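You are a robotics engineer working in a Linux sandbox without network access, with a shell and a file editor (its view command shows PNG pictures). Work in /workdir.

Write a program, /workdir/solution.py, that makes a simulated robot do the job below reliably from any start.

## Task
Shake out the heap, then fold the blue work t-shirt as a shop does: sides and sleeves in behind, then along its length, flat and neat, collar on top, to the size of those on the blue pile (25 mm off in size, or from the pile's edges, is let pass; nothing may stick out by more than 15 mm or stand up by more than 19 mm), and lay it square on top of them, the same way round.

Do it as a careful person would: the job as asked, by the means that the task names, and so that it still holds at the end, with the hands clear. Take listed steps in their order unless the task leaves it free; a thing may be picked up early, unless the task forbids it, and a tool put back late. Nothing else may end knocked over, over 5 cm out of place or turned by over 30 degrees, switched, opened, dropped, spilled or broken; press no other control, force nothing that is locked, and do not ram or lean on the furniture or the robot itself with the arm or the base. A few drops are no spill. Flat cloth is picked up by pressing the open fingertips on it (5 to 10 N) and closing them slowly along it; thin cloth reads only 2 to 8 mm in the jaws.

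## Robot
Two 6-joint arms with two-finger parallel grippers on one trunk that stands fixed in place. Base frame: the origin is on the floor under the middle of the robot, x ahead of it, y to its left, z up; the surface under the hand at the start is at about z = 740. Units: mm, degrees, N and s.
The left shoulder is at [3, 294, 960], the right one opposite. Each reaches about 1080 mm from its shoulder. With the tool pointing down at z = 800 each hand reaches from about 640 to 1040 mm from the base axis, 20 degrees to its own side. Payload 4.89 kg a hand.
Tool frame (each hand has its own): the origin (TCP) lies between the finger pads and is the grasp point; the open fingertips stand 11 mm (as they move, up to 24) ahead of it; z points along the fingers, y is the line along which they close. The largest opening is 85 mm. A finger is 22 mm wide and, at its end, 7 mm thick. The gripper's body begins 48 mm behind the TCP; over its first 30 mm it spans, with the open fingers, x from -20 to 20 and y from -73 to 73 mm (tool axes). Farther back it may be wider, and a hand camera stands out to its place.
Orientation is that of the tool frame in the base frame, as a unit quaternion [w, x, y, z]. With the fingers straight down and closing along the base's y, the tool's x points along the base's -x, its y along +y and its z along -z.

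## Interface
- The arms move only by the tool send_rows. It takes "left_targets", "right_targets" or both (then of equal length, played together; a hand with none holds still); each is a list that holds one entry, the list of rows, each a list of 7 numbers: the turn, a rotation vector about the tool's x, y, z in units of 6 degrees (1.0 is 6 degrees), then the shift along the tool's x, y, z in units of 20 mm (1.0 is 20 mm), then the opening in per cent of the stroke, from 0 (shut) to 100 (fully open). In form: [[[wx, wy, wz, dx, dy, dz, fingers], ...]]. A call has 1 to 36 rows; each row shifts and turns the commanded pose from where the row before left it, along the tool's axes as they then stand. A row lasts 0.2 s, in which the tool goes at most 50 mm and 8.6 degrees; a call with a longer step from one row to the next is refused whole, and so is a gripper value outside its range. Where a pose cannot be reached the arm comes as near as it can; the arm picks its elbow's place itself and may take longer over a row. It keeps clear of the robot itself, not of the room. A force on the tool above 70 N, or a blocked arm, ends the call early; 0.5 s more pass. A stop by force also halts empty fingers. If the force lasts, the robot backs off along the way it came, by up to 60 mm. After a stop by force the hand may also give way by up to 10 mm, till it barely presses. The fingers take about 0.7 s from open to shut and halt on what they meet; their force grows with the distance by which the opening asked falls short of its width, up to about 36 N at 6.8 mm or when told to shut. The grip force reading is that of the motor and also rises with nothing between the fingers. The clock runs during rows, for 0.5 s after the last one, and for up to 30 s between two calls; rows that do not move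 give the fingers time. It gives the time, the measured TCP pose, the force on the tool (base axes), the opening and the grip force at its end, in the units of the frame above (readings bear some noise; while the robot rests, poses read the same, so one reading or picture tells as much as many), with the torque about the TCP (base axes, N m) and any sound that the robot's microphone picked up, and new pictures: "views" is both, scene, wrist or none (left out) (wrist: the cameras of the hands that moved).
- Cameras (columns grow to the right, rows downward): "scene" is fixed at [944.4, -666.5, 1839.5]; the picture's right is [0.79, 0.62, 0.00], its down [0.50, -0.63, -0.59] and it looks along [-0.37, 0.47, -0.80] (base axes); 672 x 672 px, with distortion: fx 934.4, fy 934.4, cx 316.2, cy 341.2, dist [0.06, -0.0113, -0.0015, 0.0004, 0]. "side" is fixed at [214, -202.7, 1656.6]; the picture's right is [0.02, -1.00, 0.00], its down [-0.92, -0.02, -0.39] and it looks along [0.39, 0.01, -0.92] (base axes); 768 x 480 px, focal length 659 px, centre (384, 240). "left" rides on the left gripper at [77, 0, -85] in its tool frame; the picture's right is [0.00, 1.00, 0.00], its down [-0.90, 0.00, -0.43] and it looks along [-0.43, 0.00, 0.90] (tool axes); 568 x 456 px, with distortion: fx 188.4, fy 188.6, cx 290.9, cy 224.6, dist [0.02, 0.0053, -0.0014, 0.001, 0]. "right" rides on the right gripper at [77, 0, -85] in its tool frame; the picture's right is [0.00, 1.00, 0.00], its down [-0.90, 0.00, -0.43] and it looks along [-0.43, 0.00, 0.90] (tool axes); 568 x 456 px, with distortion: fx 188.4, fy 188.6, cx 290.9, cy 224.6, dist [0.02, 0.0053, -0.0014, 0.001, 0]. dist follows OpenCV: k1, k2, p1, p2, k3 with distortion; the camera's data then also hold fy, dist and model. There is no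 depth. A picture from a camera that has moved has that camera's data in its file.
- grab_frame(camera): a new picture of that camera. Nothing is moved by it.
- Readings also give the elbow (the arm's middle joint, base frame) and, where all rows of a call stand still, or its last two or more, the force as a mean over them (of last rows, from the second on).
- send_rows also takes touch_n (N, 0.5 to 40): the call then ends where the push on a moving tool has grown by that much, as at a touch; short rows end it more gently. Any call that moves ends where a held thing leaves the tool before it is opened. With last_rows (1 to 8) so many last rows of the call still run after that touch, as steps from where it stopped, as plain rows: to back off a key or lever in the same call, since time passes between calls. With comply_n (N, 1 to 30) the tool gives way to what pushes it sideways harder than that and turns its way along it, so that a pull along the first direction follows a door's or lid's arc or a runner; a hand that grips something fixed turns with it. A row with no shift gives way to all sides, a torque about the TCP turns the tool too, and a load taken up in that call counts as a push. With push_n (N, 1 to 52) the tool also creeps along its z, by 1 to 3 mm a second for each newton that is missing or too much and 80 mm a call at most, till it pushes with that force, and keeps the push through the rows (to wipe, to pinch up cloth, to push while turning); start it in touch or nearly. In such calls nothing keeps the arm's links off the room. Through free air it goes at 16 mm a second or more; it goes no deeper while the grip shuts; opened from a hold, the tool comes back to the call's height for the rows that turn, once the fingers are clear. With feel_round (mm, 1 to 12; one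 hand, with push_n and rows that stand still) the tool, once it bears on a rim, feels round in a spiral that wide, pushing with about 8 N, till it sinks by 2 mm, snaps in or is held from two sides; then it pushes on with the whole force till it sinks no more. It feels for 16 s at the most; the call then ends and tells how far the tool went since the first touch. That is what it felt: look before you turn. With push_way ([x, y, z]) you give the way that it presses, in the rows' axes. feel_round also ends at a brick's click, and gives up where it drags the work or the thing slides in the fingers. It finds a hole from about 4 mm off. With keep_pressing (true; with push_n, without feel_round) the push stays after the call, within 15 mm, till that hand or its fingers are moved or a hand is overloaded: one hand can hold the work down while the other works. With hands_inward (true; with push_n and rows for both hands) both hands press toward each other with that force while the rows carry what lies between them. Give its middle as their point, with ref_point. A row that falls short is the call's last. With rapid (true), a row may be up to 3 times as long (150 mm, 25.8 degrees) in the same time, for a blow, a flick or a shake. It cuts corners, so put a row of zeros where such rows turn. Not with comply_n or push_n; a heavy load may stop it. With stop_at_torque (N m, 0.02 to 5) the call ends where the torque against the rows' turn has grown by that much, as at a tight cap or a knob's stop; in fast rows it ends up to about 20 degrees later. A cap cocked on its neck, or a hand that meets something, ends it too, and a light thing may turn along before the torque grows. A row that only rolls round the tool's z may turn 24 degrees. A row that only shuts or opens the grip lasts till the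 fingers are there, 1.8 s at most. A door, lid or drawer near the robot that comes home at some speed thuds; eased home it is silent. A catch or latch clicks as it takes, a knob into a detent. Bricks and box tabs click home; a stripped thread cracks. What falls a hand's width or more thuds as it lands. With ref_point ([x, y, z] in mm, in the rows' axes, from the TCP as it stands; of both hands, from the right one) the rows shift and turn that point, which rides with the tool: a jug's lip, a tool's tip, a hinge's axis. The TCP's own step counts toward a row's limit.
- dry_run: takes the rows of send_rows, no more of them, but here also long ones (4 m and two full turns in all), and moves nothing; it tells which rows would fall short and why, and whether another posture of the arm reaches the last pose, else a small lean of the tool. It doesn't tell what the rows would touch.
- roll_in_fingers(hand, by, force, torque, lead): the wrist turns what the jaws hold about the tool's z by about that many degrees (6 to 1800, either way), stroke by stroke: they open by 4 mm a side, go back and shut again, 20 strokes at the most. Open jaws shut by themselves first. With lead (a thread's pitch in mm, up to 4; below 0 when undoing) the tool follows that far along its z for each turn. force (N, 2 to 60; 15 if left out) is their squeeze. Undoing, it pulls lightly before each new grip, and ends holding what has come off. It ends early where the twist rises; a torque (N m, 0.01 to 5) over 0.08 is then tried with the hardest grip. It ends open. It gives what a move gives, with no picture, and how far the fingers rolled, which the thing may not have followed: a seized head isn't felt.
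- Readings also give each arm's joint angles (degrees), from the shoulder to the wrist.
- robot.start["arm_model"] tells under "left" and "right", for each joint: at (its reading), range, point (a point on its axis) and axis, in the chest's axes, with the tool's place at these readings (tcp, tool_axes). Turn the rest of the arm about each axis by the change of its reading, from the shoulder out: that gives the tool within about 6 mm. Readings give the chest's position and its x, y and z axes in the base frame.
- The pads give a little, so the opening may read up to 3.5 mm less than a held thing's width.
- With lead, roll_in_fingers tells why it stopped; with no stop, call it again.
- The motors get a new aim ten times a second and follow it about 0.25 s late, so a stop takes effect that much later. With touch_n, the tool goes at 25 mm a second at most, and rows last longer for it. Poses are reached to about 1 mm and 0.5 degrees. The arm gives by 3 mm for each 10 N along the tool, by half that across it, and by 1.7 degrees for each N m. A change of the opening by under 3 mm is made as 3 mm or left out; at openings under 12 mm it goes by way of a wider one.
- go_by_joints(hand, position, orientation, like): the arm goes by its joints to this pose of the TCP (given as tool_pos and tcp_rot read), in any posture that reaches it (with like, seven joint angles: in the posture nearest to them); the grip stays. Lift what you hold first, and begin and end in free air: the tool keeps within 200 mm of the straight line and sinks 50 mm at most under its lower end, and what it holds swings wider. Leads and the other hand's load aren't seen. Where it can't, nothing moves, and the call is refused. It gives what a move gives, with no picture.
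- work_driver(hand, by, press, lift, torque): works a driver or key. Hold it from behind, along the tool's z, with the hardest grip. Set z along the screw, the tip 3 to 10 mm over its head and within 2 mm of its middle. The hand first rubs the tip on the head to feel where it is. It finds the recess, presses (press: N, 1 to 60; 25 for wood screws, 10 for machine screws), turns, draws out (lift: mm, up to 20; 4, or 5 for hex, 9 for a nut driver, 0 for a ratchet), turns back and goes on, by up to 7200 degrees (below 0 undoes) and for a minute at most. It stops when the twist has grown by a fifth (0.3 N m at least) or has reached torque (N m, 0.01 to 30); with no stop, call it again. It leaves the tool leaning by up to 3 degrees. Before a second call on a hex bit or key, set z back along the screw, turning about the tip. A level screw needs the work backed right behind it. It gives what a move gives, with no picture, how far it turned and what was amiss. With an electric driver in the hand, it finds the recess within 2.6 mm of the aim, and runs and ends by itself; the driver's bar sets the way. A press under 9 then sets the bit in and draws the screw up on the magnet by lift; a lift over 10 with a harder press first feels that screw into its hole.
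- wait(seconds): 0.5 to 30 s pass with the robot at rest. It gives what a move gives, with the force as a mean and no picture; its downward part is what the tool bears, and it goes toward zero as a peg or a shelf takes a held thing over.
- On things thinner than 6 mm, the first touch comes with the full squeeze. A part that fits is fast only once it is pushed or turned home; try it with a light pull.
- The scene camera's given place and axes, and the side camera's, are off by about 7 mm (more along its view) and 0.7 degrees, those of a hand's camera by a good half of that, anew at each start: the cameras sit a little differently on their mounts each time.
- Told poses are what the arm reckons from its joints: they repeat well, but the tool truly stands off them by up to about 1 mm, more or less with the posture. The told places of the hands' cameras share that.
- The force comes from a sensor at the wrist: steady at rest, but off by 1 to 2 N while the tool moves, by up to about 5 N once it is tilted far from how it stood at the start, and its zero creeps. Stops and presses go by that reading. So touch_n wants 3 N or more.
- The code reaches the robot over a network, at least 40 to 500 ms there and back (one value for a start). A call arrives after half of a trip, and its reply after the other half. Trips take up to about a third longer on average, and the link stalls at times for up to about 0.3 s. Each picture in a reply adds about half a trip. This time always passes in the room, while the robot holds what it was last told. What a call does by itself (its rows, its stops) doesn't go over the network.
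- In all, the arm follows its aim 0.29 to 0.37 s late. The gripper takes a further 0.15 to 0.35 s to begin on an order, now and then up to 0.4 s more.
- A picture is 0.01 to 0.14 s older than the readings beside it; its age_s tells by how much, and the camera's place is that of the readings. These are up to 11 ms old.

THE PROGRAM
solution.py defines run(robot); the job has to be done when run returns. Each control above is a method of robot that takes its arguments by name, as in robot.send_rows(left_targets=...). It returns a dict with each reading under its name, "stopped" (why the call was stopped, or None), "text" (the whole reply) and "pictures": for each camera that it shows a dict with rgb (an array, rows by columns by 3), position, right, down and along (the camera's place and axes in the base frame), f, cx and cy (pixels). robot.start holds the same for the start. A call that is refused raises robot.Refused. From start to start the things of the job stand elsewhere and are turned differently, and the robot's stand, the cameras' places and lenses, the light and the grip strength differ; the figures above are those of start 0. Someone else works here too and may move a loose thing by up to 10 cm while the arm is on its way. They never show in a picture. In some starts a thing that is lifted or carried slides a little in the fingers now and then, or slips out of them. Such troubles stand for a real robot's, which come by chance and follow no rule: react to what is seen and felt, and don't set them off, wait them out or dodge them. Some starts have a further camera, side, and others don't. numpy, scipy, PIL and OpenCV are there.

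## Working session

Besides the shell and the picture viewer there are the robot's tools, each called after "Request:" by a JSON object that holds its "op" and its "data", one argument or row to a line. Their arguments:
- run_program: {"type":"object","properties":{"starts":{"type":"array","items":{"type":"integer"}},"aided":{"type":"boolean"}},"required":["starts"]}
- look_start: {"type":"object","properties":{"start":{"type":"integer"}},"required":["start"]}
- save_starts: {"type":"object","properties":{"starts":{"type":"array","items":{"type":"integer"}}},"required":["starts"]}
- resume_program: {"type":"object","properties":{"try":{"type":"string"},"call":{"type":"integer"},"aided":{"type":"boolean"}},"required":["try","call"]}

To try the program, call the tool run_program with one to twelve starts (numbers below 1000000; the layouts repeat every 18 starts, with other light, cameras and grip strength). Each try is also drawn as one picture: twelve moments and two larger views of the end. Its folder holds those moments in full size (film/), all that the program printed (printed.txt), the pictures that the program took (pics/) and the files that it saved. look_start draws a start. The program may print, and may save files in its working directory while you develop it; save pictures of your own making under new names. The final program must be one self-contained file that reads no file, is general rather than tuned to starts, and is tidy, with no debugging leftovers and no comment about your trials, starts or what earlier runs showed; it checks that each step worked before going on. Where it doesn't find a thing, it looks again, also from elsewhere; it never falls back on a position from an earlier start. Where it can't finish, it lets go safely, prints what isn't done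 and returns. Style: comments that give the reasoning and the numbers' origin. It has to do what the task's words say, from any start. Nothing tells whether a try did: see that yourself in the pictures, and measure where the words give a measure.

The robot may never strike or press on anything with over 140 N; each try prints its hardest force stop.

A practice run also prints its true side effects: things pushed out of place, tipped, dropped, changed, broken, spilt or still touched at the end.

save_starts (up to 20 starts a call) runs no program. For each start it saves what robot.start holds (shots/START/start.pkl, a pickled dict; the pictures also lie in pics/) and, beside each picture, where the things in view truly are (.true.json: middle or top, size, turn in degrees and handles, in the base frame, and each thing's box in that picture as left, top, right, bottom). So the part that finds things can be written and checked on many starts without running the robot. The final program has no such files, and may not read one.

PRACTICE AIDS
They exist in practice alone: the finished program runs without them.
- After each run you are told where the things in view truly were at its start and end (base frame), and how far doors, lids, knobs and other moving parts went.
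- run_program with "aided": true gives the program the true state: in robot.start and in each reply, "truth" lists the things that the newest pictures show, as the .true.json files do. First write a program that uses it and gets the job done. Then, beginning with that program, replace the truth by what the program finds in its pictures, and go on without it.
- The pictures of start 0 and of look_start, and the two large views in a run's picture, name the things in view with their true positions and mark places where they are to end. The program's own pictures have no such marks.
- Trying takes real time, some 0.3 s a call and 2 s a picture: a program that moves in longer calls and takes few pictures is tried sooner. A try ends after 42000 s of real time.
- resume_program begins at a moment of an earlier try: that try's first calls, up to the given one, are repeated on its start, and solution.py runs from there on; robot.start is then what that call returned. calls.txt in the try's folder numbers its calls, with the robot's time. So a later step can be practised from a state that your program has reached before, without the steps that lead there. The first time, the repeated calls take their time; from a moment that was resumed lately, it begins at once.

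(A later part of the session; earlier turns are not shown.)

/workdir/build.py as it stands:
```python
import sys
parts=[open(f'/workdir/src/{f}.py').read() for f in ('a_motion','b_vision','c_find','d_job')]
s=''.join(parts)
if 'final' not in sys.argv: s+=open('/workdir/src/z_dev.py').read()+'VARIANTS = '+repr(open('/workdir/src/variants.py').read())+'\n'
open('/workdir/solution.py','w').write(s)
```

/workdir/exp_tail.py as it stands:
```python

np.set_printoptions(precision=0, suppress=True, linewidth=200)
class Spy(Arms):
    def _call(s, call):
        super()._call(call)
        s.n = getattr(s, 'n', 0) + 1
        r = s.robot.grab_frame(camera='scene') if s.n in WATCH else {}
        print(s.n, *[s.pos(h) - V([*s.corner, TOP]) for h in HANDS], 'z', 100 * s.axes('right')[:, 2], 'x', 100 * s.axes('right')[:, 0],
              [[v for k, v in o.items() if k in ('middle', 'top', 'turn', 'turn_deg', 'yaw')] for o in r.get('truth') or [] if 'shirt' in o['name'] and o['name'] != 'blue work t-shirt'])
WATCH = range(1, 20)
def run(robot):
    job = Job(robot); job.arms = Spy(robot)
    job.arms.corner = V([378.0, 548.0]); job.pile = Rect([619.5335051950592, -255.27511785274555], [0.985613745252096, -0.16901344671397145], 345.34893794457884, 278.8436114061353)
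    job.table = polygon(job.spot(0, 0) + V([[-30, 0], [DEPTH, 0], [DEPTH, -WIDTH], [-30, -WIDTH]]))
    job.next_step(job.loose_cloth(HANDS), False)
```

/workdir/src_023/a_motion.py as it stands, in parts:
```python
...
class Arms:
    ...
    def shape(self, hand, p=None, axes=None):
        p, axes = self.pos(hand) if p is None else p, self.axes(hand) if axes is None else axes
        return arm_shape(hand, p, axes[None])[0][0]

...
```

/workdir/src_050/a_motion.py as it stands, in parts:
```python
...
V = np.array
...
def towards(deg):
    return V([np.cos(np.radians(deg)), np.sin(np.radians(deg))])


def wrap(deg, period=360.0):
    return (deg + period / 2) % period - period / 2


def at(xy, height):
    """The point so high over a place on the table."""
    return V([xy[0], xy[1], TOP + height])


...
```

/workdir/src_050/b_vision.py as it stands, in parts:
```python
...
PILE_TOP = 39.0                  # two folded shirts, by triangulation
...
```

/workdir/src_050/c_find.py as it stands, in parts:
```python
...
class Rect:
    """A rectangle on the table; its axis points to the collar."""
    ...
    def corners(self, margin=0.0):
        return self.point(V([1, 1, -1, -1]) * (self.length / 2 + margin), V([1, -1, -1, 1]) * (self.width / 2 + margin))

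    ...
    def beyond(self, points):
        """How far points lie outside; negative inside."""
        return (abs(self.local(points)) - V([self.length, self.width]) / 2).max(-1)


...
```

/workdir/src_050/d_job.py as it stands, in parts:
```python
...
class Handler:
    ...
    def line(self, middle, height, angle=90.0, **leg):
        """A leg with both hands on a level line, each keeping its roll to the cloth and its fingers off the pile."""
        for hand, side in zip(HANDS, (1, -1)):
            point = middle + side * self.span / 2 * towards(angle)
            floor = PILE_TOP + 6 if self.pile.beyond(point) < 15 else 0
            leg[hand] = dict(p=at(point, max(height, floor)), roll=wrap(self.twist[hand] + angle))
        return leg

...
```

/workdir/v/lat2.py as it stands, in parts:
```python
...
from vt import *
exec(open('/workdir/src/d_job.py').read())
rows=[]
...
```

```bash
cd /workdir && sed -i "s/('middle', 'top', 'turn', 'turn_deg', 'yaw')/('centre', 'yaw')/" exp_tail.py && cat final_050.py exp_tail.py > solution.py
```

```text
(no output)
```

Request:
{"op": "resume_program", "data": {
  "try": "050_start197",
  "call": 45,
  "aided": true
}}

```text
start 197: the program crashed; ended at 173 s after 0 calls; force stops 0; side effects: work tee is still touched; picture: runs/051_start197/film.png
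truly, at the start (base frame, mm): blue work t-shirt middle [664.0, 1.0, 780.0], its own corners (two of the hem, then the upper outer ends) [[557.0, 53.0, 742.0], [681.0, 14.0, 742.0], [529.0, -59.0, 741.0], [621.0, 93.0, 741.0]], the middle of its top edge [778.0, -72.0, 745.0], 13% lying open; folded blue work t-shirt middle [627.0, -258.0, 769.0], turned -99.0 degrees; folded blue work t-shirt middle [630.0, -268.0, 749.0], turned -102.0 degrees
truly, at the end (base frame, mm): blue work t-shirt middle [556.0, 242.0, 748.0], its own corners (two of the hem, then the upper outer ends) [[506.0, -102.0, 770.0], [594.0, -111.0, 748.0], [480.0, 408.0, 741.0], [622.0, 396.0, 759.0]], the middle of its top edge [547.0, 549.0, 742.0], 47% lying open
Traceback (most recent call last):
  File "solution.py", line 1227, in run
    job.next_step(job.loose_cloth(HANDS), False)
                  ~~~~~~~~~~~~~~~^^^^^^^
  File "solution.py", line 752, in loose_cloth
    self.cloth = Cloth(self.views(hands), self.table, self.pile)
                       ~~~~~~~~~~^^^^^^^
  File "solution.py", line 702, in views
    return [View(self.arms.last["pictures"][hand], own_outline(self.arms, hand), height) for hand in hands]
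                 ~~~~~~~~~~~~~~~~~~~~~~~~~~^^^^^^
KeyError: 'left'
```

```bash
cd /workdir; head -50 runs/050_start197/calls.txt | awk '{printf "%s:%s ", $1, $2}'; echo; cat runs/050_start197/pics/045_right.json | tr -d ' \n' | cut -c1-400
```

```text
1:2.9 2:5.4 3:8.7 4:14.6 5:18.5 6:22.3 7:24.1 8:27.4 9:28.8 10:37.2 11:38.6 12:41.6 13:43.5 14:46.8 15:48.2 16:53.0 17:56.4 18:60.4 19:67.3 20:73.4 21:77.0 22:80.5 23:84.5 24:86.5 25:89.2 26:90.6 27:97.9 28:99.9 29:105.9 30:110.7 31:114.8 32:119.4 33:121.4 34:124.8 35:126.3 36:135.1 37:136.3 38:143.7 39:147.7 40:151.2 41:154.4 42:160.2 43:164.2 44:169.6 45:172.7 46:175.9 47:177.5 48:186.4 49:187.9 50:197.4 
{"position":[502.9,-280.6,1359.3],"right":[-0.0001,1.0,-0.0045],"down":[0.8134,0.0027,0.5817],"along":[0.5817,-0.0036,-0.8134],"f":188.4,"cx":290.9,"cy":224.6,"fy":188.6,"dist":[0.02,0.0053,-0.0014,0.001,0],"model":"radial","age_s":0.044}
```

Request:
{"op": "resume_program", "data": {
  "try": "050_start197",
  "call": 31,
  "aided": true
}}

```text
start 197: the program ran to its end; ended at 151 s after 16 calls; force stops 0; side effects: none; picture: runs/052_start197/film.png
truly, at the start (base frame, mm): blue work t-shirt middle [664.0, 1.0, 780.0], its own corners (two of the hem, then the upper outer ends) [[557.0, 53.0, 742.0], [681.0, 14.0, 742.0], [529.0, -59.0, 741.0], [621.0, 93.0, 741.0]], the middle of its top edge [778.0, -72.0, 745.0], 13% lying open; folded blue work t-shirt middle [627.0, -258.0, 769.0], turned -99.0 degrees; folded blue work t-shirt middle [630.0, -268.0, 749.0], turned -102.0 degrees
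truly, at the end (base frame, mm): blue work t-shirt middle [556.0, 243.0, 748.0], its own corners (two of the hem, then the upper outer ends) [[513.0, -99.0, 781.0], [590.0, -110.0, 743.0], [474.0, 410.0, 741.0], [631.0, 398.0, 755.0]], the middle of its top edge [546.0, 551.0, 742.0], 46% lying open; folded blue work t-shirt middle [631.0, -259.0, 769.0], turned -101.0 degrees; folded blue work t-shirt middle [633.0, -267.0, 749.0], turned -103.0 degrees
1 [   5. -473.   84.] [ 595. -618.   86.] z [ 40.  -7. -91.] x [-90.  17. -40.] [[[627.0, -258.0, 769.0], -99.0], [[630.0, -268.0, 749.0], -102.0]]
2 [  -2. -468.    1.] [ 611. -592.    7.] z [ 49.  -9. -87.] x [-85.  16. -50.] [[[627.0, -258.0, 769.0], -99.0], [[630.0, -268.0, 749.0], -102.0]]
3 [  -1. -469.    2.] [ 616. -592.    7.] z [ 50.  -8. -86.] x [-85.  15. -51.] [[[627.0, -258.0, 769.0], -99.0], [[630.0, -268.0, 749.0], -102.0]]
4 [  -2. -468.    3.] [ 615. -592.    7.] z [ 50.  -9. -86.] x [-85.  15. -50.] [[[627.0, -258.0, 769.0], -99.0], [[630.0, -268.0, 749.0], -102.0]]
5 [ 82. -20. 525.] [  84. -659.  524.] z [  -1.   -1. -100.] x [ -2. 100.  -1.] []
6 [ 82. -20. 525.] [  85. -659.  524.] z [  -1.   -1. -100.] x [ -2. 100.  -1.] []
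7 [ 70. -22.   7.] [  69. -659.    7.] z [   0.    0. -100.] x [ -2. 100.   0.] [[[631.0, -268.0, 749.0], -102.0], [[629.0, -259.0, 769.0], -100.0]]
8 [ 51. -21. 116.] [  49. -660.  116.] z [  -0.   -0. -100.] x [ -2. 100.   0.] [[[631.0, -259.0, 769.0], -101.0], [[633.0, -267.0, 749.0], -103.0]]
```

```bash
cd /workdir && cp final_050.py solution.py; ls runs/051_start197/film runs/052_start197/film runs/052_start197/pics; python - <<'E'
import cv2,numpy as np,glob
fs=sorted(glob.glob('runs/051_start197/film/*.png'))[-6:]+sorted(glob.glob('runs/052_start197/film/*.png'))[-6:]
ims=[]
for f in fs:
    im=cv2.imread(f); h,w=im.shape[:2]; im=cv2.resize(im[:,w*3//16:w*13//16],(300,420)); cv2.putText(im,f[5:8]+' '+f.split('/')[-1],(5,20),0,.6,(0,255,255),2); ims.append(im)
while len(ims)<12: ims.append(ims[0]*0)
cv2.imwrite('v/a.png',np.vstack([np.hstack(ims[:6]),np.hstack(ims[6:])]))
E
```

```text
runs/051_start197/film:
00_0s.png
01_15s.png
02_27s.png
03_44s.png
04_60s.png
05_73s.png
06_81s.png
07_98s.png
08_115s.png
09_135s.png
10_154s.png
11_173s.png

runs/052_start197/film:
00_0s.png
01_15s.png
02_37s.png
03_53s.png
04_67s.png
05_87s.png
06_106s.png
07_122s.png
08_128s.png
09_137s.png
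10_147s.png
11_151s.png

runs/052_start197/pics:
046_left.json
046_left.png
046_right.json
046_right.png
048_left.json
048_left.png
048_right.json
048_right.png
049_scene.json
049_scene.png
051_scene.json
051_scene.png
053_scene.json
053_scene.png
055_scene.json
055_scene.png
058_scene.json
058_scene.png
060_scene.json
060_scene.png
063_scene.json
063_scene.png
065_scene.json
065_scene.png
```

View /workdir/v/a.png

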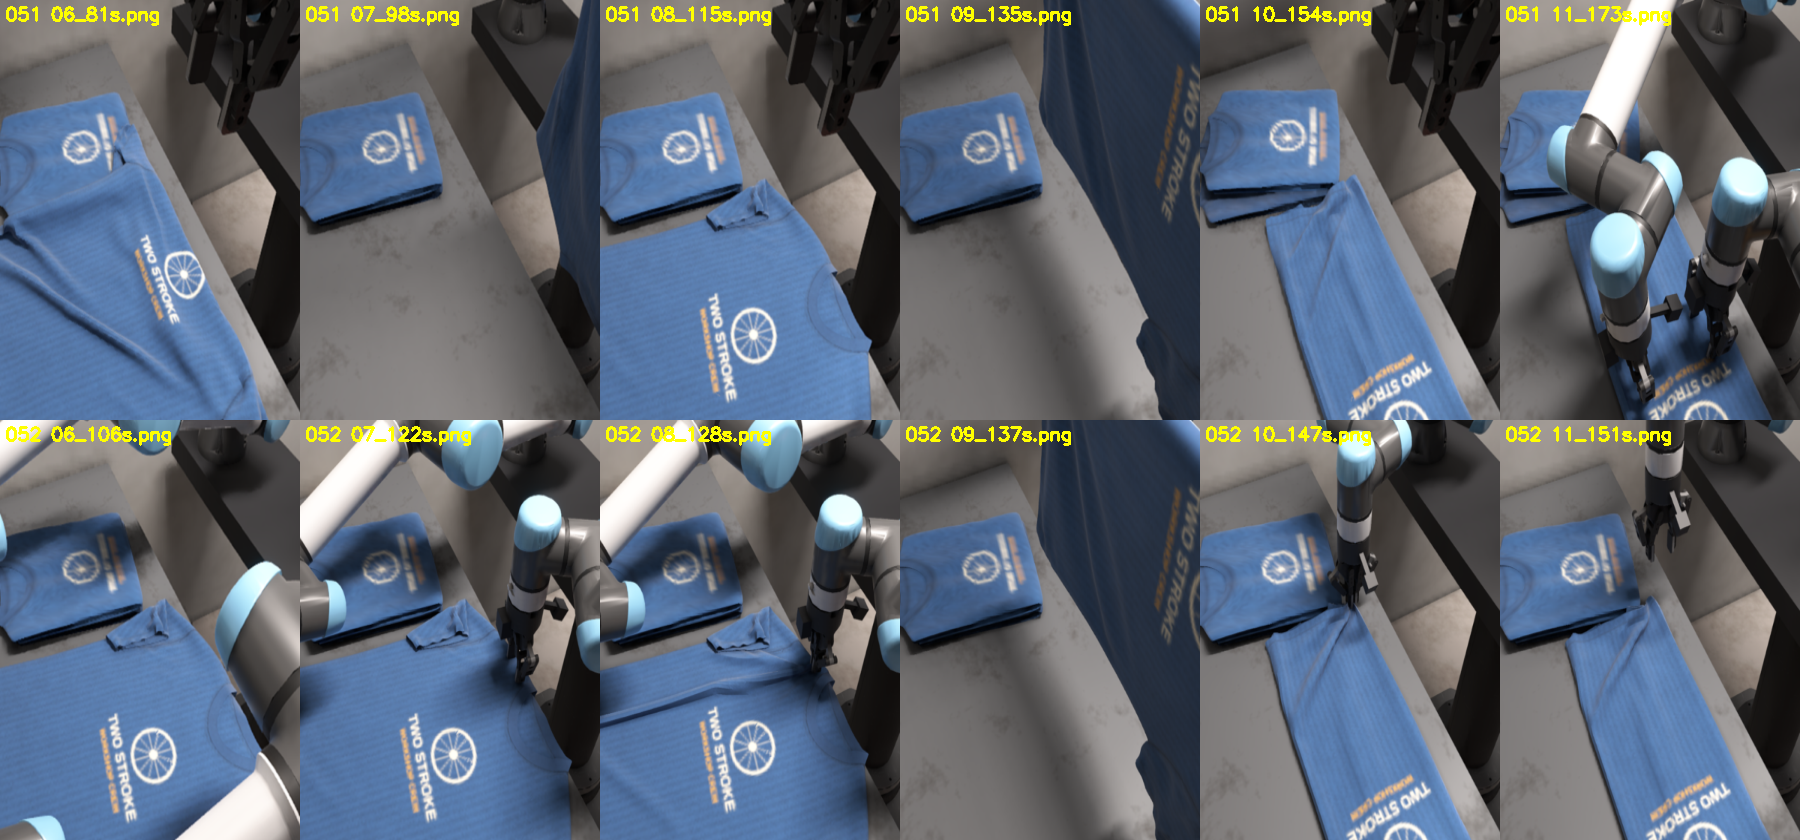

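```bash
cd /workdir && python - <<'E'
p='src/d_job.py'; s=open(p).read()
old='''            point = middle + side * self.span / 2 * towards(angle)
            floor = PILE_TOP + 6 if self.pile.beyond(point) < 15 else 0
            leg[hand] = dict(p=at(point, max(height, floor)), roll=wrap(self.twist[hand] + angle))
'''
new='''            point, roll = middle + side * self.span / 2 * towards(angle), wrap(self.twist[hand] + angle)
            # Opened to let go, the fingers' backs stand 30 mm to either side; the pinched plies need 18 mm under them.
            fingers = point + np.outer((-30, 30), towards(roll + 90))
            floor = PILE_TOP + 18 if self.pile.beyond(fingers).min() < 20 else 0
            leg[hand] = dict(p=at(point, max(height, floor)), roll=roll)
'''
assert old in s; open(p,'w').write(s.replace(old,new))
E
python - <<'E'
from vt import *
from v.t2 import TAB,PIL
for i in range(18):
    c=V(TAB[i],float); P=Rect(V(PIL[i][:2])+V([-9,0]),towards(PIL[i][2]+90),345,276); span=639
    left=P.corners()[:,1].max()+12+20+span-c[1]; pt=c+V([70,np.clip(left,-80,-20)-span])
    print(i,'left',round(left),'old',[round(float(P.beyond(pt+(a,0)))) for a in (20,0)],'new',[round(float(P.beyond(pt+(a,0)+np.outer((-30,30),(1,0))).min())) for a in (20,0)])
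E
python build.py && timeout 550 python fake.py 10 0 4 6 9 14 17 2>&1 | cut -c1-150 | head -30
```

```text
0 left 36 old [2, 22] new [-21, -8]
1 left -37 old [33, 32] new [32, 32]
2 left -32 old [35, 33] new [33, 31]
3 left -38 old [37, 38] new [37, 37]
4 left -9 old [21, 21] new [21, 21]
5 left -26 old [43, 44] new [42, 43]
6 left -19 old [32, 30] new [30, 32]
7 left -54 old [32, 52] new [32, 28]
8 left -50 old [100, 105] new [94, 98]
9 left 27 old [2, 3] new [0, 1]
10 left 14 old [50, 54] new [45, 48]
11 left -72 old [37, 37] new [36, 37]
12 left -49 old [47, 48] new [45, 46]
13 left 3 old [47, 49] new [43, 46]
14 left 26 old [-12, 8] new [-10, -12]
15 left 25 old [-10, 10] new [-7, -10]
16 left -79 old [53, 54] new [51, 52]
17 left 31 old [3, 23] new [-15, -7]
0 clock 221.5 flat [  45. -350.] -10
4 clock 220.4 flat [  30. -350.] -10
6 clock 219.5 flat [   0. -350.] -10
    shake_and_lay      NEAR right right row 2 ball 14 20 [   98.6 -1072.3  1573.6]
    shake_and_lay      NEAR right right row 1 ball 14 20 [   98.6 -1072.3  1573.6]
    shake_and_lay      NEAR right right row 0 ball 14 20 [   98.6 -1072.3  1573.6]
9 clock 221.2 flat [  30. -350.] -10
14 clock 221.5 flat [  60. -360.] -5
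17 clock 218.1 flat [   0. -350.] -10
    shake_and_lay      NEAR right right row 2 ball 14 18 [   99.8 -1073.5  1573.3]
    shake_and_lay      NEAR right right row 1 ball 14 18 [   99.8 -1073.5  1573.3]
    shake_and_lay      NEAR right right row 0 ball 14 18 [   99.8 -1073.5  1573.3]
```

```bash
cd /workdir && diff -r src src_050; python build.py final && cp solution.py final_053.py && cat final_053.py exp_tail.py > solution.py && sed -i 's/^WATCH = range(1, 20)/WATCH = (7, 8)/' solution.py && tail -12 solution.py | cut -c1-150
```

```text
diff -r src/d_job.py src_050/d_job.py
172,176c172,174
<             point, roll = middle + side * self.span / 2 * towards(angle), wrap(self.twist[hand] + angle)
<             # Opened to let go, the fingers' backs stand 30 mm to either side; the pinched plies need 18 mm under them.
<             fingers = point + np.outer((-30, 30), towards(roll + 90))
<             floor = PILE_TOP + 18 if self.pile.beyond(fingers).min() < 20 else 0
<             leg[hand] = dict(p=at(point, max(height, floor)), roll=roll)
---
>             point = middle + side * self.span / 2 * towards(angle)
>             floor = PILE_TOP + 6 if self.pile.beyond(point) < 15 else 0
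>             leg[hand] = dict(p=at(point, max(height, floor)), roll=wrap(self.twist[hand] + angle))
    def _call(s, call):
        super()._call(call)
        s.n = getattr(s, 'n', 0) + 1
        r = s.robot.grab_frame(camera='scene') if s.n in WATCH else {}
        print(s.n, *[s.pos(h) - V([*s.corner, TOP]) for h in HANDS], 'z', 100 * s.axes('right')[:, 2], 'x', 100 * s.axes('right')[:, 0],
              [[v for k, v in o.items() if k in ('centre', 'yaw')] for o in r.get('truth') or [] if 'shirt' in o['name'] and o['name'] != 'blue work t
WATCH = (7, 8)
def run(robot):
    job = Job(robot); job.arms = Spy(robot)
    job.arms.corner = V([378.0, 548.0]); job.pile = Rect([619.5335051950592, -255.27511785274555], [0.985613745252096, -0.16901344671397145], 345.3489
    job.table = polygon(job.spot(0, 0) + V([[-30, 0], [DEPTH, 0], [DEPTH, -WIDTH], [-30, -WIDTH]]))
    job.next_step(job.loose_cloth(HANDS), False)
```

Request:
{"op": "resume_program", "data": {
  "try": "050_start197",
  "call": 31,
  "aided": true
}}

```text
start 197: the program ran to its end; ended at 150 s after 10 calls; force stops 0; side effects: none; picture: runs/053_start197/film.png
truly, at the start (base frame, mm): blue work t-shirt middle [664.0, 1.0, 780.0], its own corners (two of the hem, then the upper outer ends) [[557.0, 53.0, 742.0], [681.0, 14.0, 742.0], [529.0, -59.0, 741.0], [621.0, 93.0, 741.0]], the middle of its top edge [778.0, -72.0, 745.0], 13% lying open; folded blue work t-shirt middle [627.0, -258.0, 769.0], turned -99.0 degrees; folded blue work t-shirt middle [630.0, -268.0, 749.0], turned -102.0 degrees
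truly, at the end (base frame, mm): blue work t-shirt middle [551.0, 241.0, 748.0], its own corners (two of the hem, then the upper outer ends) [[510.0, -98.0, 773.0], [583.0, -110.0, 749.0], [473.0, 410.0, 741.0], [621.0, 395.0, 756.0]], the middle of its top edge [544.0, 549.0, 742.0], 48% lying open; folded blue work t-shirt middle [627.0, -258.0, 769.0], turned -99.0 degrees; folded blue work t-shirt middle [630.0, -268.0, 749.0], turned -102.0 degrees
1 [   5. -473.   84.] [ 595. -618.   86.] z [ 39.  -7. -92.] x [-90.  16. -40.] []
2 [  -2. -468.    2.] [ 612. -592.    7.] z [ 49.  -9. -86.] x [-85.  15. -50.] []
3 [  -0. -469.    3.] [ 617. -593.    7.] z [ 50.  -9. -86.] x [-84.  16. -51.] []
4 [  -1. -469.    3.] [ 615. -593.    7.] z [ 50.  -9. -86.] x [-85.  15. -51.] []
5 [ 85. -21. 525.] [  84. -662.  524.] z [  -0.    0. -100.] x [ -2. 100.   0.] []
6 [ 85. -21. 525.] [  84. -662.  524.] z [  -0.    0. -100.] x [ -2. 100.   0.] []
7 [ 71. -19.   7.] [  68. -662.   57.] z [  -0.   -0. -100.] x [ -2. 100.   0.] [[[627.0, -258.0, 769.0], -99.0], [[630.0, -268.0, 749.0], -102.0]]
8 [ 51. -19. 116.] [  47. -662.  167.] z [  -0.    0. -100.] x [ -2. 100.   0.] [[[627.0, -258.0, 769.0], -99.0], [[630.0, -268.0, 749.0], -102.0]]
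```

```bash
cd /workdir && python build.py final && cmp solution.py final_053.py; python - <<'E'
import cv2,numpy as np,glob
fs=sorted(glob.glob('runs/053_start197/film/*.png'))[-2:]+sorted(glob.glob('runs/053_start197/pics/*scene.png'))[-1:]
cv2.imwrite('v/a.png',np.hstack([cv2.resize(im,(int(im.shape[1]*480/im.shape[0]),480)) for im in map(cv2.imread,fs)]))
E
awk '{ if (length($0)>m) m=length($0) } END {print m}' solution.py
```

```text
128
```

View /workdir/v/a.png

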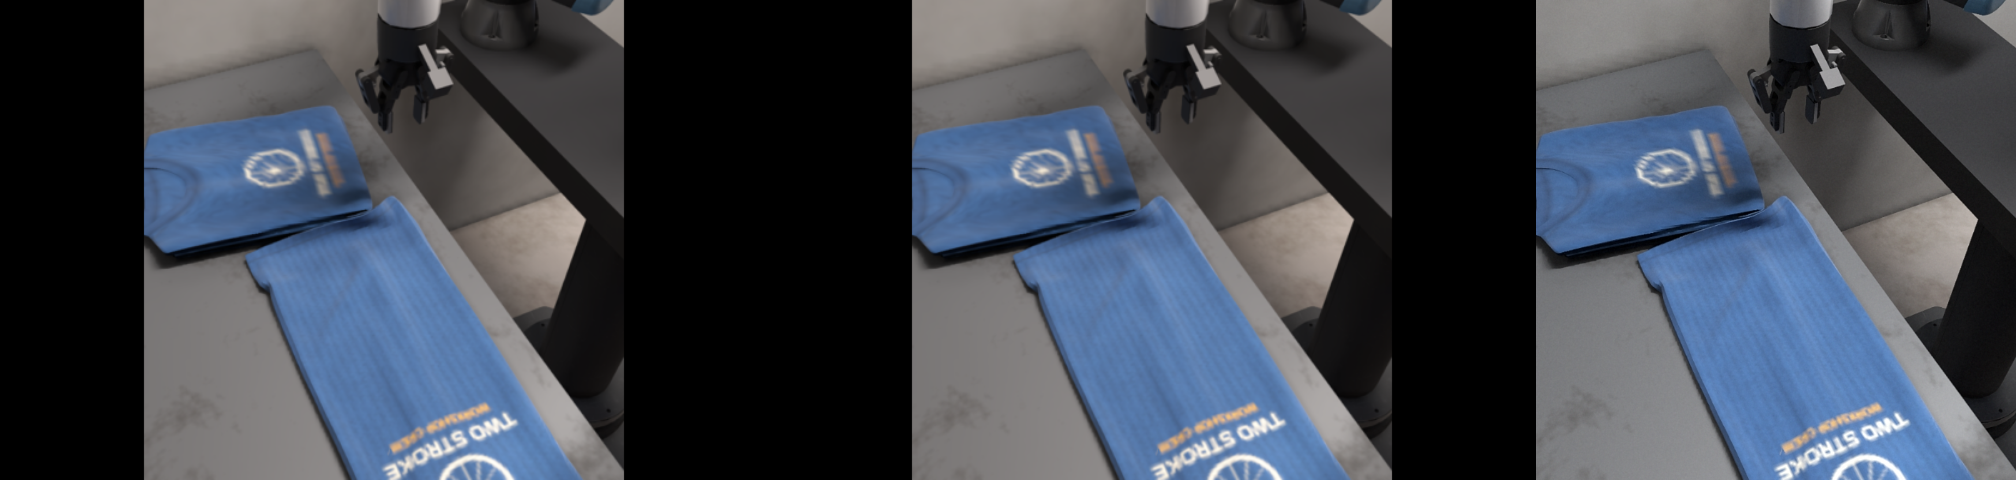

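Request:
{"op": "run_program", "data": {
  "starts": [198,200,201,202,207,210,212,213,215,216,223,233]
}}

```text
start 198: the program ran to its end; ended at 262 s after 61 calls; force stops 0; side effects: none; picture: runs/054_start198/film.png
truly, at the start (base frame, mm): blue work t-shirt middle [522.0, -169.0, 780.0], its own corners (two of the hem, then the upper outer ends) [[414.0, -121.0, 742.0], [540.0, -155.0, 741.0], [390.0, -234.0, 741.0], [477.0, -79.0, 741.0]], the middle of its top edge [639.0, -238.0, 745.0], 13% lying open; folded blue work t-shirt middle [537.0, -450.0, 769.0], turned -95.0 degrees; folded blue work t-shirt middle [541.0, -464.0, 749.0], turned -98.0 degrees
truly, at the end (base frame, mm): blue work t-shirt middle [525.0, -456.0, 794.0], its own corners (two of the hem, then the upper outer ends) [[668.0, -430.0, 785.0], [653.0, -546.0, 788.0], [619.0, -470.0, 786.0], [606.0, -511.0, 799.0]], the middle of its top edge [706.0, -461.0, 781.0], 28% lying open
The shirt lies folded on the pile.

start 200: the program ran to its end; ended at 239 s after 60 calls; force stops 0; side effects: none; picture: runs/054_start200/film.png
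truly, at the start (base frame, mm): blue work t-shirt middle [492.0, 78.0, 780.0], its own corners (two of the hem, then the upper outer ends) [[373.0, 85.0, 742.0], [503.0, 97.0, 742.0], [391.0, -29.0, 741.0], [418.0, 146.0, 741.0]], the middle of its top edge [625.0, 54.0, 745.0], 13% lying open; folded blue work t-shirt middle [409.0, -303.0, 769.0], turned -94.0 degrees; folded blue work t-shirt middle [414.0, -316.0, 749.0], turned -96.0 degrees
truly, at the end (base frame, mm): blue work t-shirt middle [375.0, -308.0, 791.0], its own corners (two of the hem, then the upper outer ends) [[515.0, -248.0, 790.0], [517.0, -363.0, 795.0], [470.0, -342.0, 789.0], [460.0, -337.0, 804.0]], the middle of its top edge [556.0, -312.0, 781.0], 29% lying open
The shirt lies folded on the pile.

start 201: the program ran to its end; ended at 237 s after 61 calls; force stops 0; side effects: none; picture: runs/054_start201/film.png
truly, at the start (base frame, mm): blue work t-shirt middle [557.0, 41.0, 780.0], its own corners (two of the hem, then the upper outer ends) [[440.0, 61.0, 742.0], [570.0, 59.0, 742.0], [445.0, -54.0, 741.0], [490.0, 117.0, 741.0]], the middle of its top edge [687.0, 3.0, 745.0], 13% lying open; folded blue work t-shirt middle [555.0, -354.0, 769.0], turned -89.0 degrees; folded blue work t-shirt middle [561.0, -361.0, 749.0], turned -92.0 degrees
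truly, at the end (base frame, mm): blue work t-shirt middle [539.0, -355.0, 792.0], its own corners (two of the hem, then the upper outer ends) [[694.0, -279.0, 784.0], [670.0, -404.0, 794.0], [620.0, -370.0, 785.0], [630.0, -403.0, 803.0]], the middle of its top edge [720.0, -343.0, 781.0], 28% lying open
The shirt lies folded on the pile.

start 202: the program ran to its end; ended at 207 s after 51 calls; force stops 0; side effects: none; picture: runs/054_start202/film.png
truly, at the start (base frame, mm): blue work t-shirt middle [540.0, -84.0, 780.0], its own corners (two of the hem, then the upper outer ends) [[421.0, -80.0, 742.0], [550.0, -64.0, 741.0], [442.0, -194.0, 741.0], [463.0, -18.0, 741.0]], the middle of its top edge [674.0, -103.0, 745.0], 13% lying open; folded blue work t-shirt middle [496.0, -375.0, 769.0], turned -90.0 degrees; folded blue work t-shirt middle [502.0, -384.0, 749.0], turned -93.0 degrees
truly, at the end (base frame, mm): blue work t-shirt middle [485.0, -373.0, 793.0], its own corners (two of the hem, then the upper outer ends) [[636.0, -302.0, 792.0], [613.0, -438.0, 799.0], [577.0, -392.0, 784.0], [570.0, -416.0, 805.0]], the middle of its top edge [668.0, -361.0, 781.0], 28% lying open
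The shirt lies folded on the pile.

start 207: the program ran to its end; ended at 312 s after 73 calls; force stops 0; side effects: none; picture: runs/054_start207/film.png
truly, at the start (base frame, mm): blue work t-shirt middle [551.0, -105.0, 780.0], its own corners (two of the hem, then the upper outer ends) [[436.0, -74.0, 742.0], [565.0, -88.0, 741.0], [430.0, -190.0, 741.0], [491.0, -23.0, 741.0]], the middle of its top edge [677.0, -154.0, 745.0], 13% lying open; folded blue work t-shirt middle [523.0, -349.0, 769.0], turned -87.0 degrees; folded blue work t-shirt middle [528.0, -354.0, 749.0], turned -89.0 degrees
truly, at the end (base frame, mm): blue work t-shirt middle [508.0, -351.0, 794.0], its own corners (two of the hem, then the upper outer ends) [[631.0, -291.0, 789.0], [641.0, -409.0, 789.0], [592.0, -322.0, 792.0], [578.0, -394.0, 797.0]], the middle of its top edge [695.0, -328.0, 781.0], 28% lying open
Trying again: the cloth is no longer where it was seen.
The shirt lies folded on the pile.

start 210: the program ran to its end; ended at 201 s after 51 calls; force stops 0; side effects: none; picture: runs/054_start210/film.png
truly, at the start (base frame, mm): blue work t-shirt middle [471.0, -233.0, 780.0], its own corners (two of the hem, then the upper outer ends) [[359.0, -273.0, 742.0], [474.0, -211.0, 742.0], [420.0, -371.0, 741.0], [376.0, -199.0, 741.0]], the middle of its top edge [603.0, -203.0, 745.0], 13% lying open; folded blue work t-shirt middle [446.0, -572.0, 769.0], turned -87.0 degrees; folded blue work t-shirt middle [451.0, -578.0, 749.0], turned -90.0 degrees
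truly, at the end (base frame, mm): blue work t-shirt middle [436.0, -582.0, 793.0], its own corners (two of the hem, then the upper outer ends) [[550.0, -533.0, 782.0], [549.0, -656.0, 783.0], [530.0, -591.0, 782.0], [522.0, -621.0, 798.0]], the middle of its top edge [626.0, -573.0, 781.0], 29% lying open
The shirt lies folded on the pile.

start 212: the program ran to its end; ended at 205 s after 52 calls; force stops 0; side effects: none; picture: runs/054_start212/film.png
truly, at the start (base frame, mm): blue work t-shirt middle [515.0, 39.0, 780.0], its own corners (two of the hem, then the upper outer ends) [[396.0, 34.0, 742.0], [524.0, 59.0, 742.0], [426.0, -78.0, 741.0], [434.0, 99.0, 741.0]], the middle of its top edge [650.0, 29.0, 745.0], 13% lying open; folded blue work t-shirt middle [468.0, -309.0, 769.0], turned -96.0 degrees; folded blue work t-shirt middle [472.0, -323.0, 749.0], turned -99.0 degrees
truly, at the end (base frame, mm): blue work t-shirt middle [454.0, -309.0, 793.0], its own corners (two of the hem, then the upper outer ends) [[591.0, -288.0, 785.0], [604.0, -402.0, 781.0], [529.0, -309.0, 791.0], [525.0, -374.0, 795.0]], the middle of its top edge [628.0, -309.0, 781.0], 26% lying open
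The shirt lies folded on the pile.

start 213: the program ran to its end; ended at 511 s after 133 calls; force stops 0; side effects: none; picture: runs/054_start213/film.png
truly, at the start (base frame, mm): blue work t-shirt middle [564.0, -80.0, 780.0], its own corners (two of the hem, then the upper outer ends) [[453.0, -38.0, 742.0], [580.0, -65.0, 742.0], [435.0, -152.0, 741.0], [513.0, 7.0, 741.0]], the middle of its top edge [684.0, -143.0, 745.0], 13% lying open; folded blue work t-shirt middle [516.0, -371.0, 769.0], turned -98.0 degrees; folded blue work t-shirt middle [519.0, -383.0, 749.0], turned -100.0 degrees
truly, at the end (base frame, mm): blue work t-shirt middle [506.0, -367.0, 793.0], its own corners (two of the hem, then the upper outer ends) [[652.0, -339.0, 789.0], [645.0, -457.0, 785.0], [602.0, -399.0, 784.0], [588.0, -437.0, 799.0]], the middle of its top edge [688.0, -380.0, 781.0], 27% lying open
Folding it anew: it does not lie flat on the pile.
The shirt lies folded on the pile.

start 215: the program ran to its end; ended at 210 s after 52 calls; force stops 0; side effects: none; picture: runs/054_start215/film.png
truly, at the start (base frame, mm): blue work t-shirt middle [664.0, 1.0, 780.0], its own corners (two of the hem, then the upper outer ends) [[557.0, 53.0, 742.0], [681.0, 14.0, 742.0], [529.0, -59.0, 741.0], [621.0, 93.0, 741.0]], the middle of its top edge [778.0, -72.0, 745.0], 13% lying open; folded blue work t-shirt middle [627.0, -258.0, 769.0], turned -99.0 degrees; folded blue work t-shirt middle [630.0, -268.0, 749.0], turned -102.0 degrees
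truly, at the end (base frame, mm): blue work t-shirt middle [610.0, -257.0, 793.0], its own corners (two of the hem, then the upper outer ends) [[750.0, -229.0, 789.0], [735.0, -327.0, 796.0], [700.0, -242.0, 787.0], [670.0, -297.0, 798.0]], the middle of its top edge [784.0, -298.0, 781.0], 28% lying open
The shirt lies folded on the pile.

start 216: the program ran to its end; ended at 272 s after 60 calls; force stops 0; side effects: none; picture: runs/054_start216/film.png
truly, at the start (base frame, mm): blue work t-shirt middle [522.0, -169.0, 780.0], its own corners (two of the hem, then the upper outer ends) [[414.0, -121.0, 742.0], [540.0, -155.0, 741.0], [390.0, -234.0, 741.0], [477.0, -79.0, 741.0]], the middle of its top edge [639.0, -238.0, 745.0], 13% lying open; folded blue work t-shirt middle [537.0, -450.0, 769.0], turned -95.0 degrees; folded blue work t-shirt middle [541.0, -464.0, 749.0], turned -98.0 degrees
truly, at the end (base frame, mm): blue work t-shirt middle [524.0, -451.0, 793.0], its own corners (two of the hem, then the upper outer ends) [[637.0, -435.0, 791.0], [647.0, -515.0, 781.0], [622.0, -450.0, 790.0], [601.0, -511.0, 802.0]], the middle of its top edge [700.0, -463.0, 781.0], 27% lying open
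The shirt lies folded on the pile.

start 223: the program ran to its end; ended at 936 s after 244 calls; force stops 0; side effects: none; picture: runs/054_start223/film.png
truly, at the start (base frame, mm): blue work t-shirt middle [612.0, -193.0, 780.0], its own corners (two of the hem, then the upper outer ends) [[494.0, -180.0, 742.0], [624.0, -175.0, 742.0], [506.0, -295.0, 741.0], [541.0, -121.0, 741.0]], the middle of its top edge [745.0, -223.0, 745.0], 13% lying open; folded blue work t-shirt middle [541.0, -549.0, 769.0], turned -102.0 degrees; folded blue work t-shirt middle [542.0, -555.0, 749.0], turned -105.0 degrees
truly, at the end (base frame, mm): blue work t-shirt middle [613.0, -50.0, 745.0], its own corners (two of the hem, then the upper outer ends) [[903.0, -349.0, 751.0], [1000.0, 104.0, 746.0], [501.0, 197.0, 741.0], [395.0, -258.0, 748.0]], the middle of its top edge [311.0, 21.0, 742.0], 91% lying open
Trying again: an arm falls short of its aim.
Trying again: an arm falls short of its aim.
Trying again: an arm falls short of its aim.
Trying again: an arm falls short of its aim.
Trying again: an arm falls short of its aim.
Trying again: stopped in row 2 (left hand): the held thing left the tool; the commanded pose is now the measured one.
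Not done: the shirt is not folded.

start 233: the program ran to its end; ended at 639 s after 169 calls; force stops 0; side effects: none; picture: runs/054_start233/film.png
truly, at the start (base frame, mm): blue work t-shirt middle [664.0, 1.0, 780.0], its own corners (two of the hem, then the upper outer ends) [[557.0, 53.0, 742.0], [681.0, 14.0, 742.0], [529.0, -59.0, 741.0], [621.0, 93.0, 741.0]], the middle of its top edge [778.0, -72.0, 745.0], 13% lying open; folded blue work t-shirt middle [627.0, -258.0, 769.0], turned -99.0 degrees; folded blue work t-shirt middle [630.0, -268.0, 749.0], turned -102.0 degrees
truly, at the end (base frame, mm): blue work t-shirt middle [617.0, -254.0, 792.0], its own corners (two of the hem, then the upper outer ends) [[776.0, -240.0, 782.0], [727.0, -340.0, 784.0], [714.0, -284.0, 784.0], [692.0, -335.0, 807.0]], the middle of its top edge [809.0, -248.0, 781.0], 28% lying open
Trying again: the cloth is no longer where it was seen.
The shirt lies folded on the pile.
```

```bash
cd /workdir; cp -r src src_054; ls runs/054_start223/pics | grep png | tr '\n' ' ' | sed 's/.png//g; s/_left/L/g; s/_right/R/g'; echo; awk '{printf "%s:%s ", $1, $2}' runs/054_start223/calls.txt | cut -c1-1500; echo; cat v/fin.py; cat v/nud.py
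```

```text
000L 000R 000_scene 000_side 001L 001R 002L 002R 003R 005R 007L 007R 011R 012R 014L 014R 018R 019R 021L 021R 025R 026R 028L 028R 032R 033R 035L 035R 039R 040R 042L 042R 046R 047R 049L 049R 050L 057L 057R 058R 069R 070R 080R 083L 083R 084L 084R 094L 094R 095L 095R 105L 105R 106L 106R 136L 136R 137L 142L 142R 144R 153R 155L 155R 156L 162L 162R 163R 172R 173R 182R 184R 192R 195L 195R 196L 201L 201R 202R 211R 212R 221R 223L 223R 224L 224R 233L 233R 234L 240L 240R 241R 250R 252L 252R 253L 258L 258R 259R 268R 269R 278R 280L 280R 281L 281R 
1:2.9 2:4.7 3:7.9 4:13.8 5:17.7 6:26.1 7:27.6 8:30.8 9:36.7 10:40.6 11:49.1 12:50.5 13:53.8 14:59.6 15:63.2 16:71.6 17:72.9 18:76.4 19:82.3 20:85.8 21:94.3 22:95.5 23:98.8 24:104.7 25:108.2 26:116.7 27:118.0 28:121.2 29:127.1 30:130.7 31:139.2 32:140.2 33:143.5 34:149.4 35:152.9 36:157.5 37:159.3 38:162.6 39:164.1 40:173.3 41:174.7 42:178.3 43:180.1 44:183.3 45:184.8 46:190.3 47:193.1 48:197.2 49:205.0 50:210.2 51:213.7 52:215.5 53:218.1 54:219.6 55:224.2 56:226.7 57:230.9 58:237.8 59:243.3 60:247.2 61:250.8 62:254.7 63:256.6 64:259.3 65:260.7 66:267.2 67:269.1 68:275.2 69:279.0 70:283.3 71:288.0 72:290.4 73:293.1 74:294.6 75:303.4 76:305.3 77:312.9 78:317.8 79:321.6 80:326.1 81:328.3 82:331.6 83:333.0 84:343.9 85:348.1 86:352.1 87:356.2 88:359.2 89:361.9 90:364.6 91:367.4 92:370.2 93:373.1 94:376.0 95:378.9 96:381.8 97:384.7 98:387.6 99:390.5 100:393.3 101:401.8 102:405.8 103:410.9 104:414.4 105:417.9 106:421.5 107:423.3 108:426.0 109:427.4 110:435.8 111:438.1 112:443.1 113:444.9 114:447.6 115:449.0 116:455.1 117:457.4 118:462.5 119:470.4 120:475.6 121:480.2 122:483.7 123:487.3 124:489.1 125:492.4 126:493.8 127:502.2 128:504.6 129:508.2 130:510.0 131:512.6 132:514.1 133:518.7 134:522.1 135:526.5 136:533.4 137:539.7 138:543.2 139:545.0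 140:547.6 141:549.1 142:554.1 143:556.3 144:560.6 145:567.5 146:572.8 147:576.2 148:578.1 149:581.4 150:582.9 151:587.4 152:589.5 153:593.8 154:600.6 155:606.9 156:610.7 157:614.2 158:617.8 159:619.6 160:622.3 161:623.8 162:632.1 163:633.8 164:

# usage: fin.py runs [starts] -> v/e.png; LAST=1 only the last check of each try; BAD=1 only flagged ones
import sys,os; sys.path.insert(0,'/workdir')
from vt import *
from v.t2 import PIL,TAB,table
from v.end import norm,ortho,elev
ims=[];lab=[]
for d in sorted(sum([glob.glob(f'/workdir/runs/{r}_start*') for r in sys.argv[1].split(',')],[])):
    st=int(d.split('start')[1]); name=d.split('/')[-1]
    if sys.argv[2:] and str(st) not in sys.argv[2:]: continue
    J=[(os.path.basename(f)[:-5].split('_'),json.load(open(f))) for f in sorted(glob.glob(d+'/pics/*.json'))]
    J=[(n[0],n[1],j) for n,j in J if n[1] in HANDS]
    p=PIL[st%18]; P=Rect(V(p[:2])-9*towards(p[2]+90),towards(p[2]+90),345,276); reg=table(TAB[st%18]); res=[]
    for i,(a,b) in enumerate(zip(J,J[1:])):
        if a[1]==b[1]=='right' and abs(a[2]['position'][2]-b[2]['position'][2])<8 and a[2]['position'][2]>1150 and V(a[2]['right'])@V(b[2]['right'])<-.99:
            def cl(h):
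                out=[]
                for x in (a,b):
                    A=from_pics(f'{name}/pics/{x[0]}',85); out.append(Cloth([View(A.last['pictures']['right'],own_outline(A,'right'),h)],reg))
                return out,A.last['pictures']['right']
            if int(a[0])<22 and i<20 and not any(x[2]['position'][2]<1080 for x in J[:i]):
                r=[find_pile(c,P) for c in cl(PILE_RIM)[0]]; P=Rect((r[0].centre+r[1].centre)/2,r[0].axis+r[1].axis,345,276); continue
            cs,cam=cl(PILE_TOP+14)
            ext=np.mean([np.percentile(P.local(c.points),(0,100),axis=0) for c in cs],0)-(7,0); pc=[c.print_centre(c.mask) for c in cs]
            im=norm(ortho(cam,P.point(7),heading(P.axis),53)); cv2.rectangle(im,(200-143,215-186),(200+143,215+186),(0,255,255),1); pk=None
            k=[x for x in J[i+2:i+4] if x[2]['position'][2]<840]
            if k:
                sc=geo.load(f'{d}/pics/{k[0][0]}_{k[0][1]}.png'); pk=peak_height(sc,P); im=np.vstack([im,elev(sc,P.centre)])
            res.append((im,f'{st}.{a[0]}',f"along {ext[:,0].round()} aside {ext[:,1].round()} width {np.ptp(ext[:,1]):.0f} bulge {[round(bulge(c,P)) for c in cs]} print {None if any(x is None for x in pc) else P.local(np.mean(pc,0)).round()} peak {pk} pile off {(P.point(7)-p[:2]).round()} {heading(P.axis)-p[2]-90:.1f}"))
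    for im,l,t in res[-1:] if os.environ.get('LAST') else res: ims.append(im); lab.append(l); print(l,t)
H=max(len(i) for i in ims); ims=[np.vstack([i,np.zeros((H-len(i),400,3),np.uint8)]) for i in ims]
cv2.imwrite('/workdir/v/e.png',mont(ims,min(len(ims),int(os.environ.get('C',4))),int(os.environ.get('W',400)),lab))
import sys,os; sys.path.insert(0,'/workdir')
import vt, solution as S, numpy as np, glob, json
from v.t2 import PIL,TAB,table
V=np.array
for name in sys.argv[1:]:
    d='runs/'+name; p=PIL[7]; j=S.Job.__new__(S.Job); j.pile=S.Rect(V(p[:2])-7*S.towards(p[2]+90),S.towards(p[2]+90),340,272)
    J=[(os.path.basename(f)[:-5].split('_'),json.load(open(f))) for f in sorted(glob.glob(d+'/pics/*.json'))]
    J=[(n[0],n[1],x) for n,x in J if n[1] in S.HANDS]
    for a,b in zip(J,J[1:]):
        if a[1]==b[1]=='right' and abs(a[2]['position'][2]-b[2]['position'][2])<8 and a[2]['position'][2]>1150 and V(a[2]['right'])@V(b[2]['right'])<-.99 and int(a[0])<60:
            def ld(pile,h):
                for k in (a,b):
                    A=vt.from_pics(f'{name}/pics/{k[0]}',85); yield S.Cloth([S.View(A.last['pictures']['right'],S.own_outline(A,'right'),h)],table(TAB[7]))
            j.look_down=ld; j.pile=j.measure(j.pile); print(name,a[0],(j.pile.point(7)-p[:2]).round(),round(S.heading(j.pile.axis),1),round(j.pile.length),round(j.pile.width),'lacking',round(j.reach_lacking()))
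```

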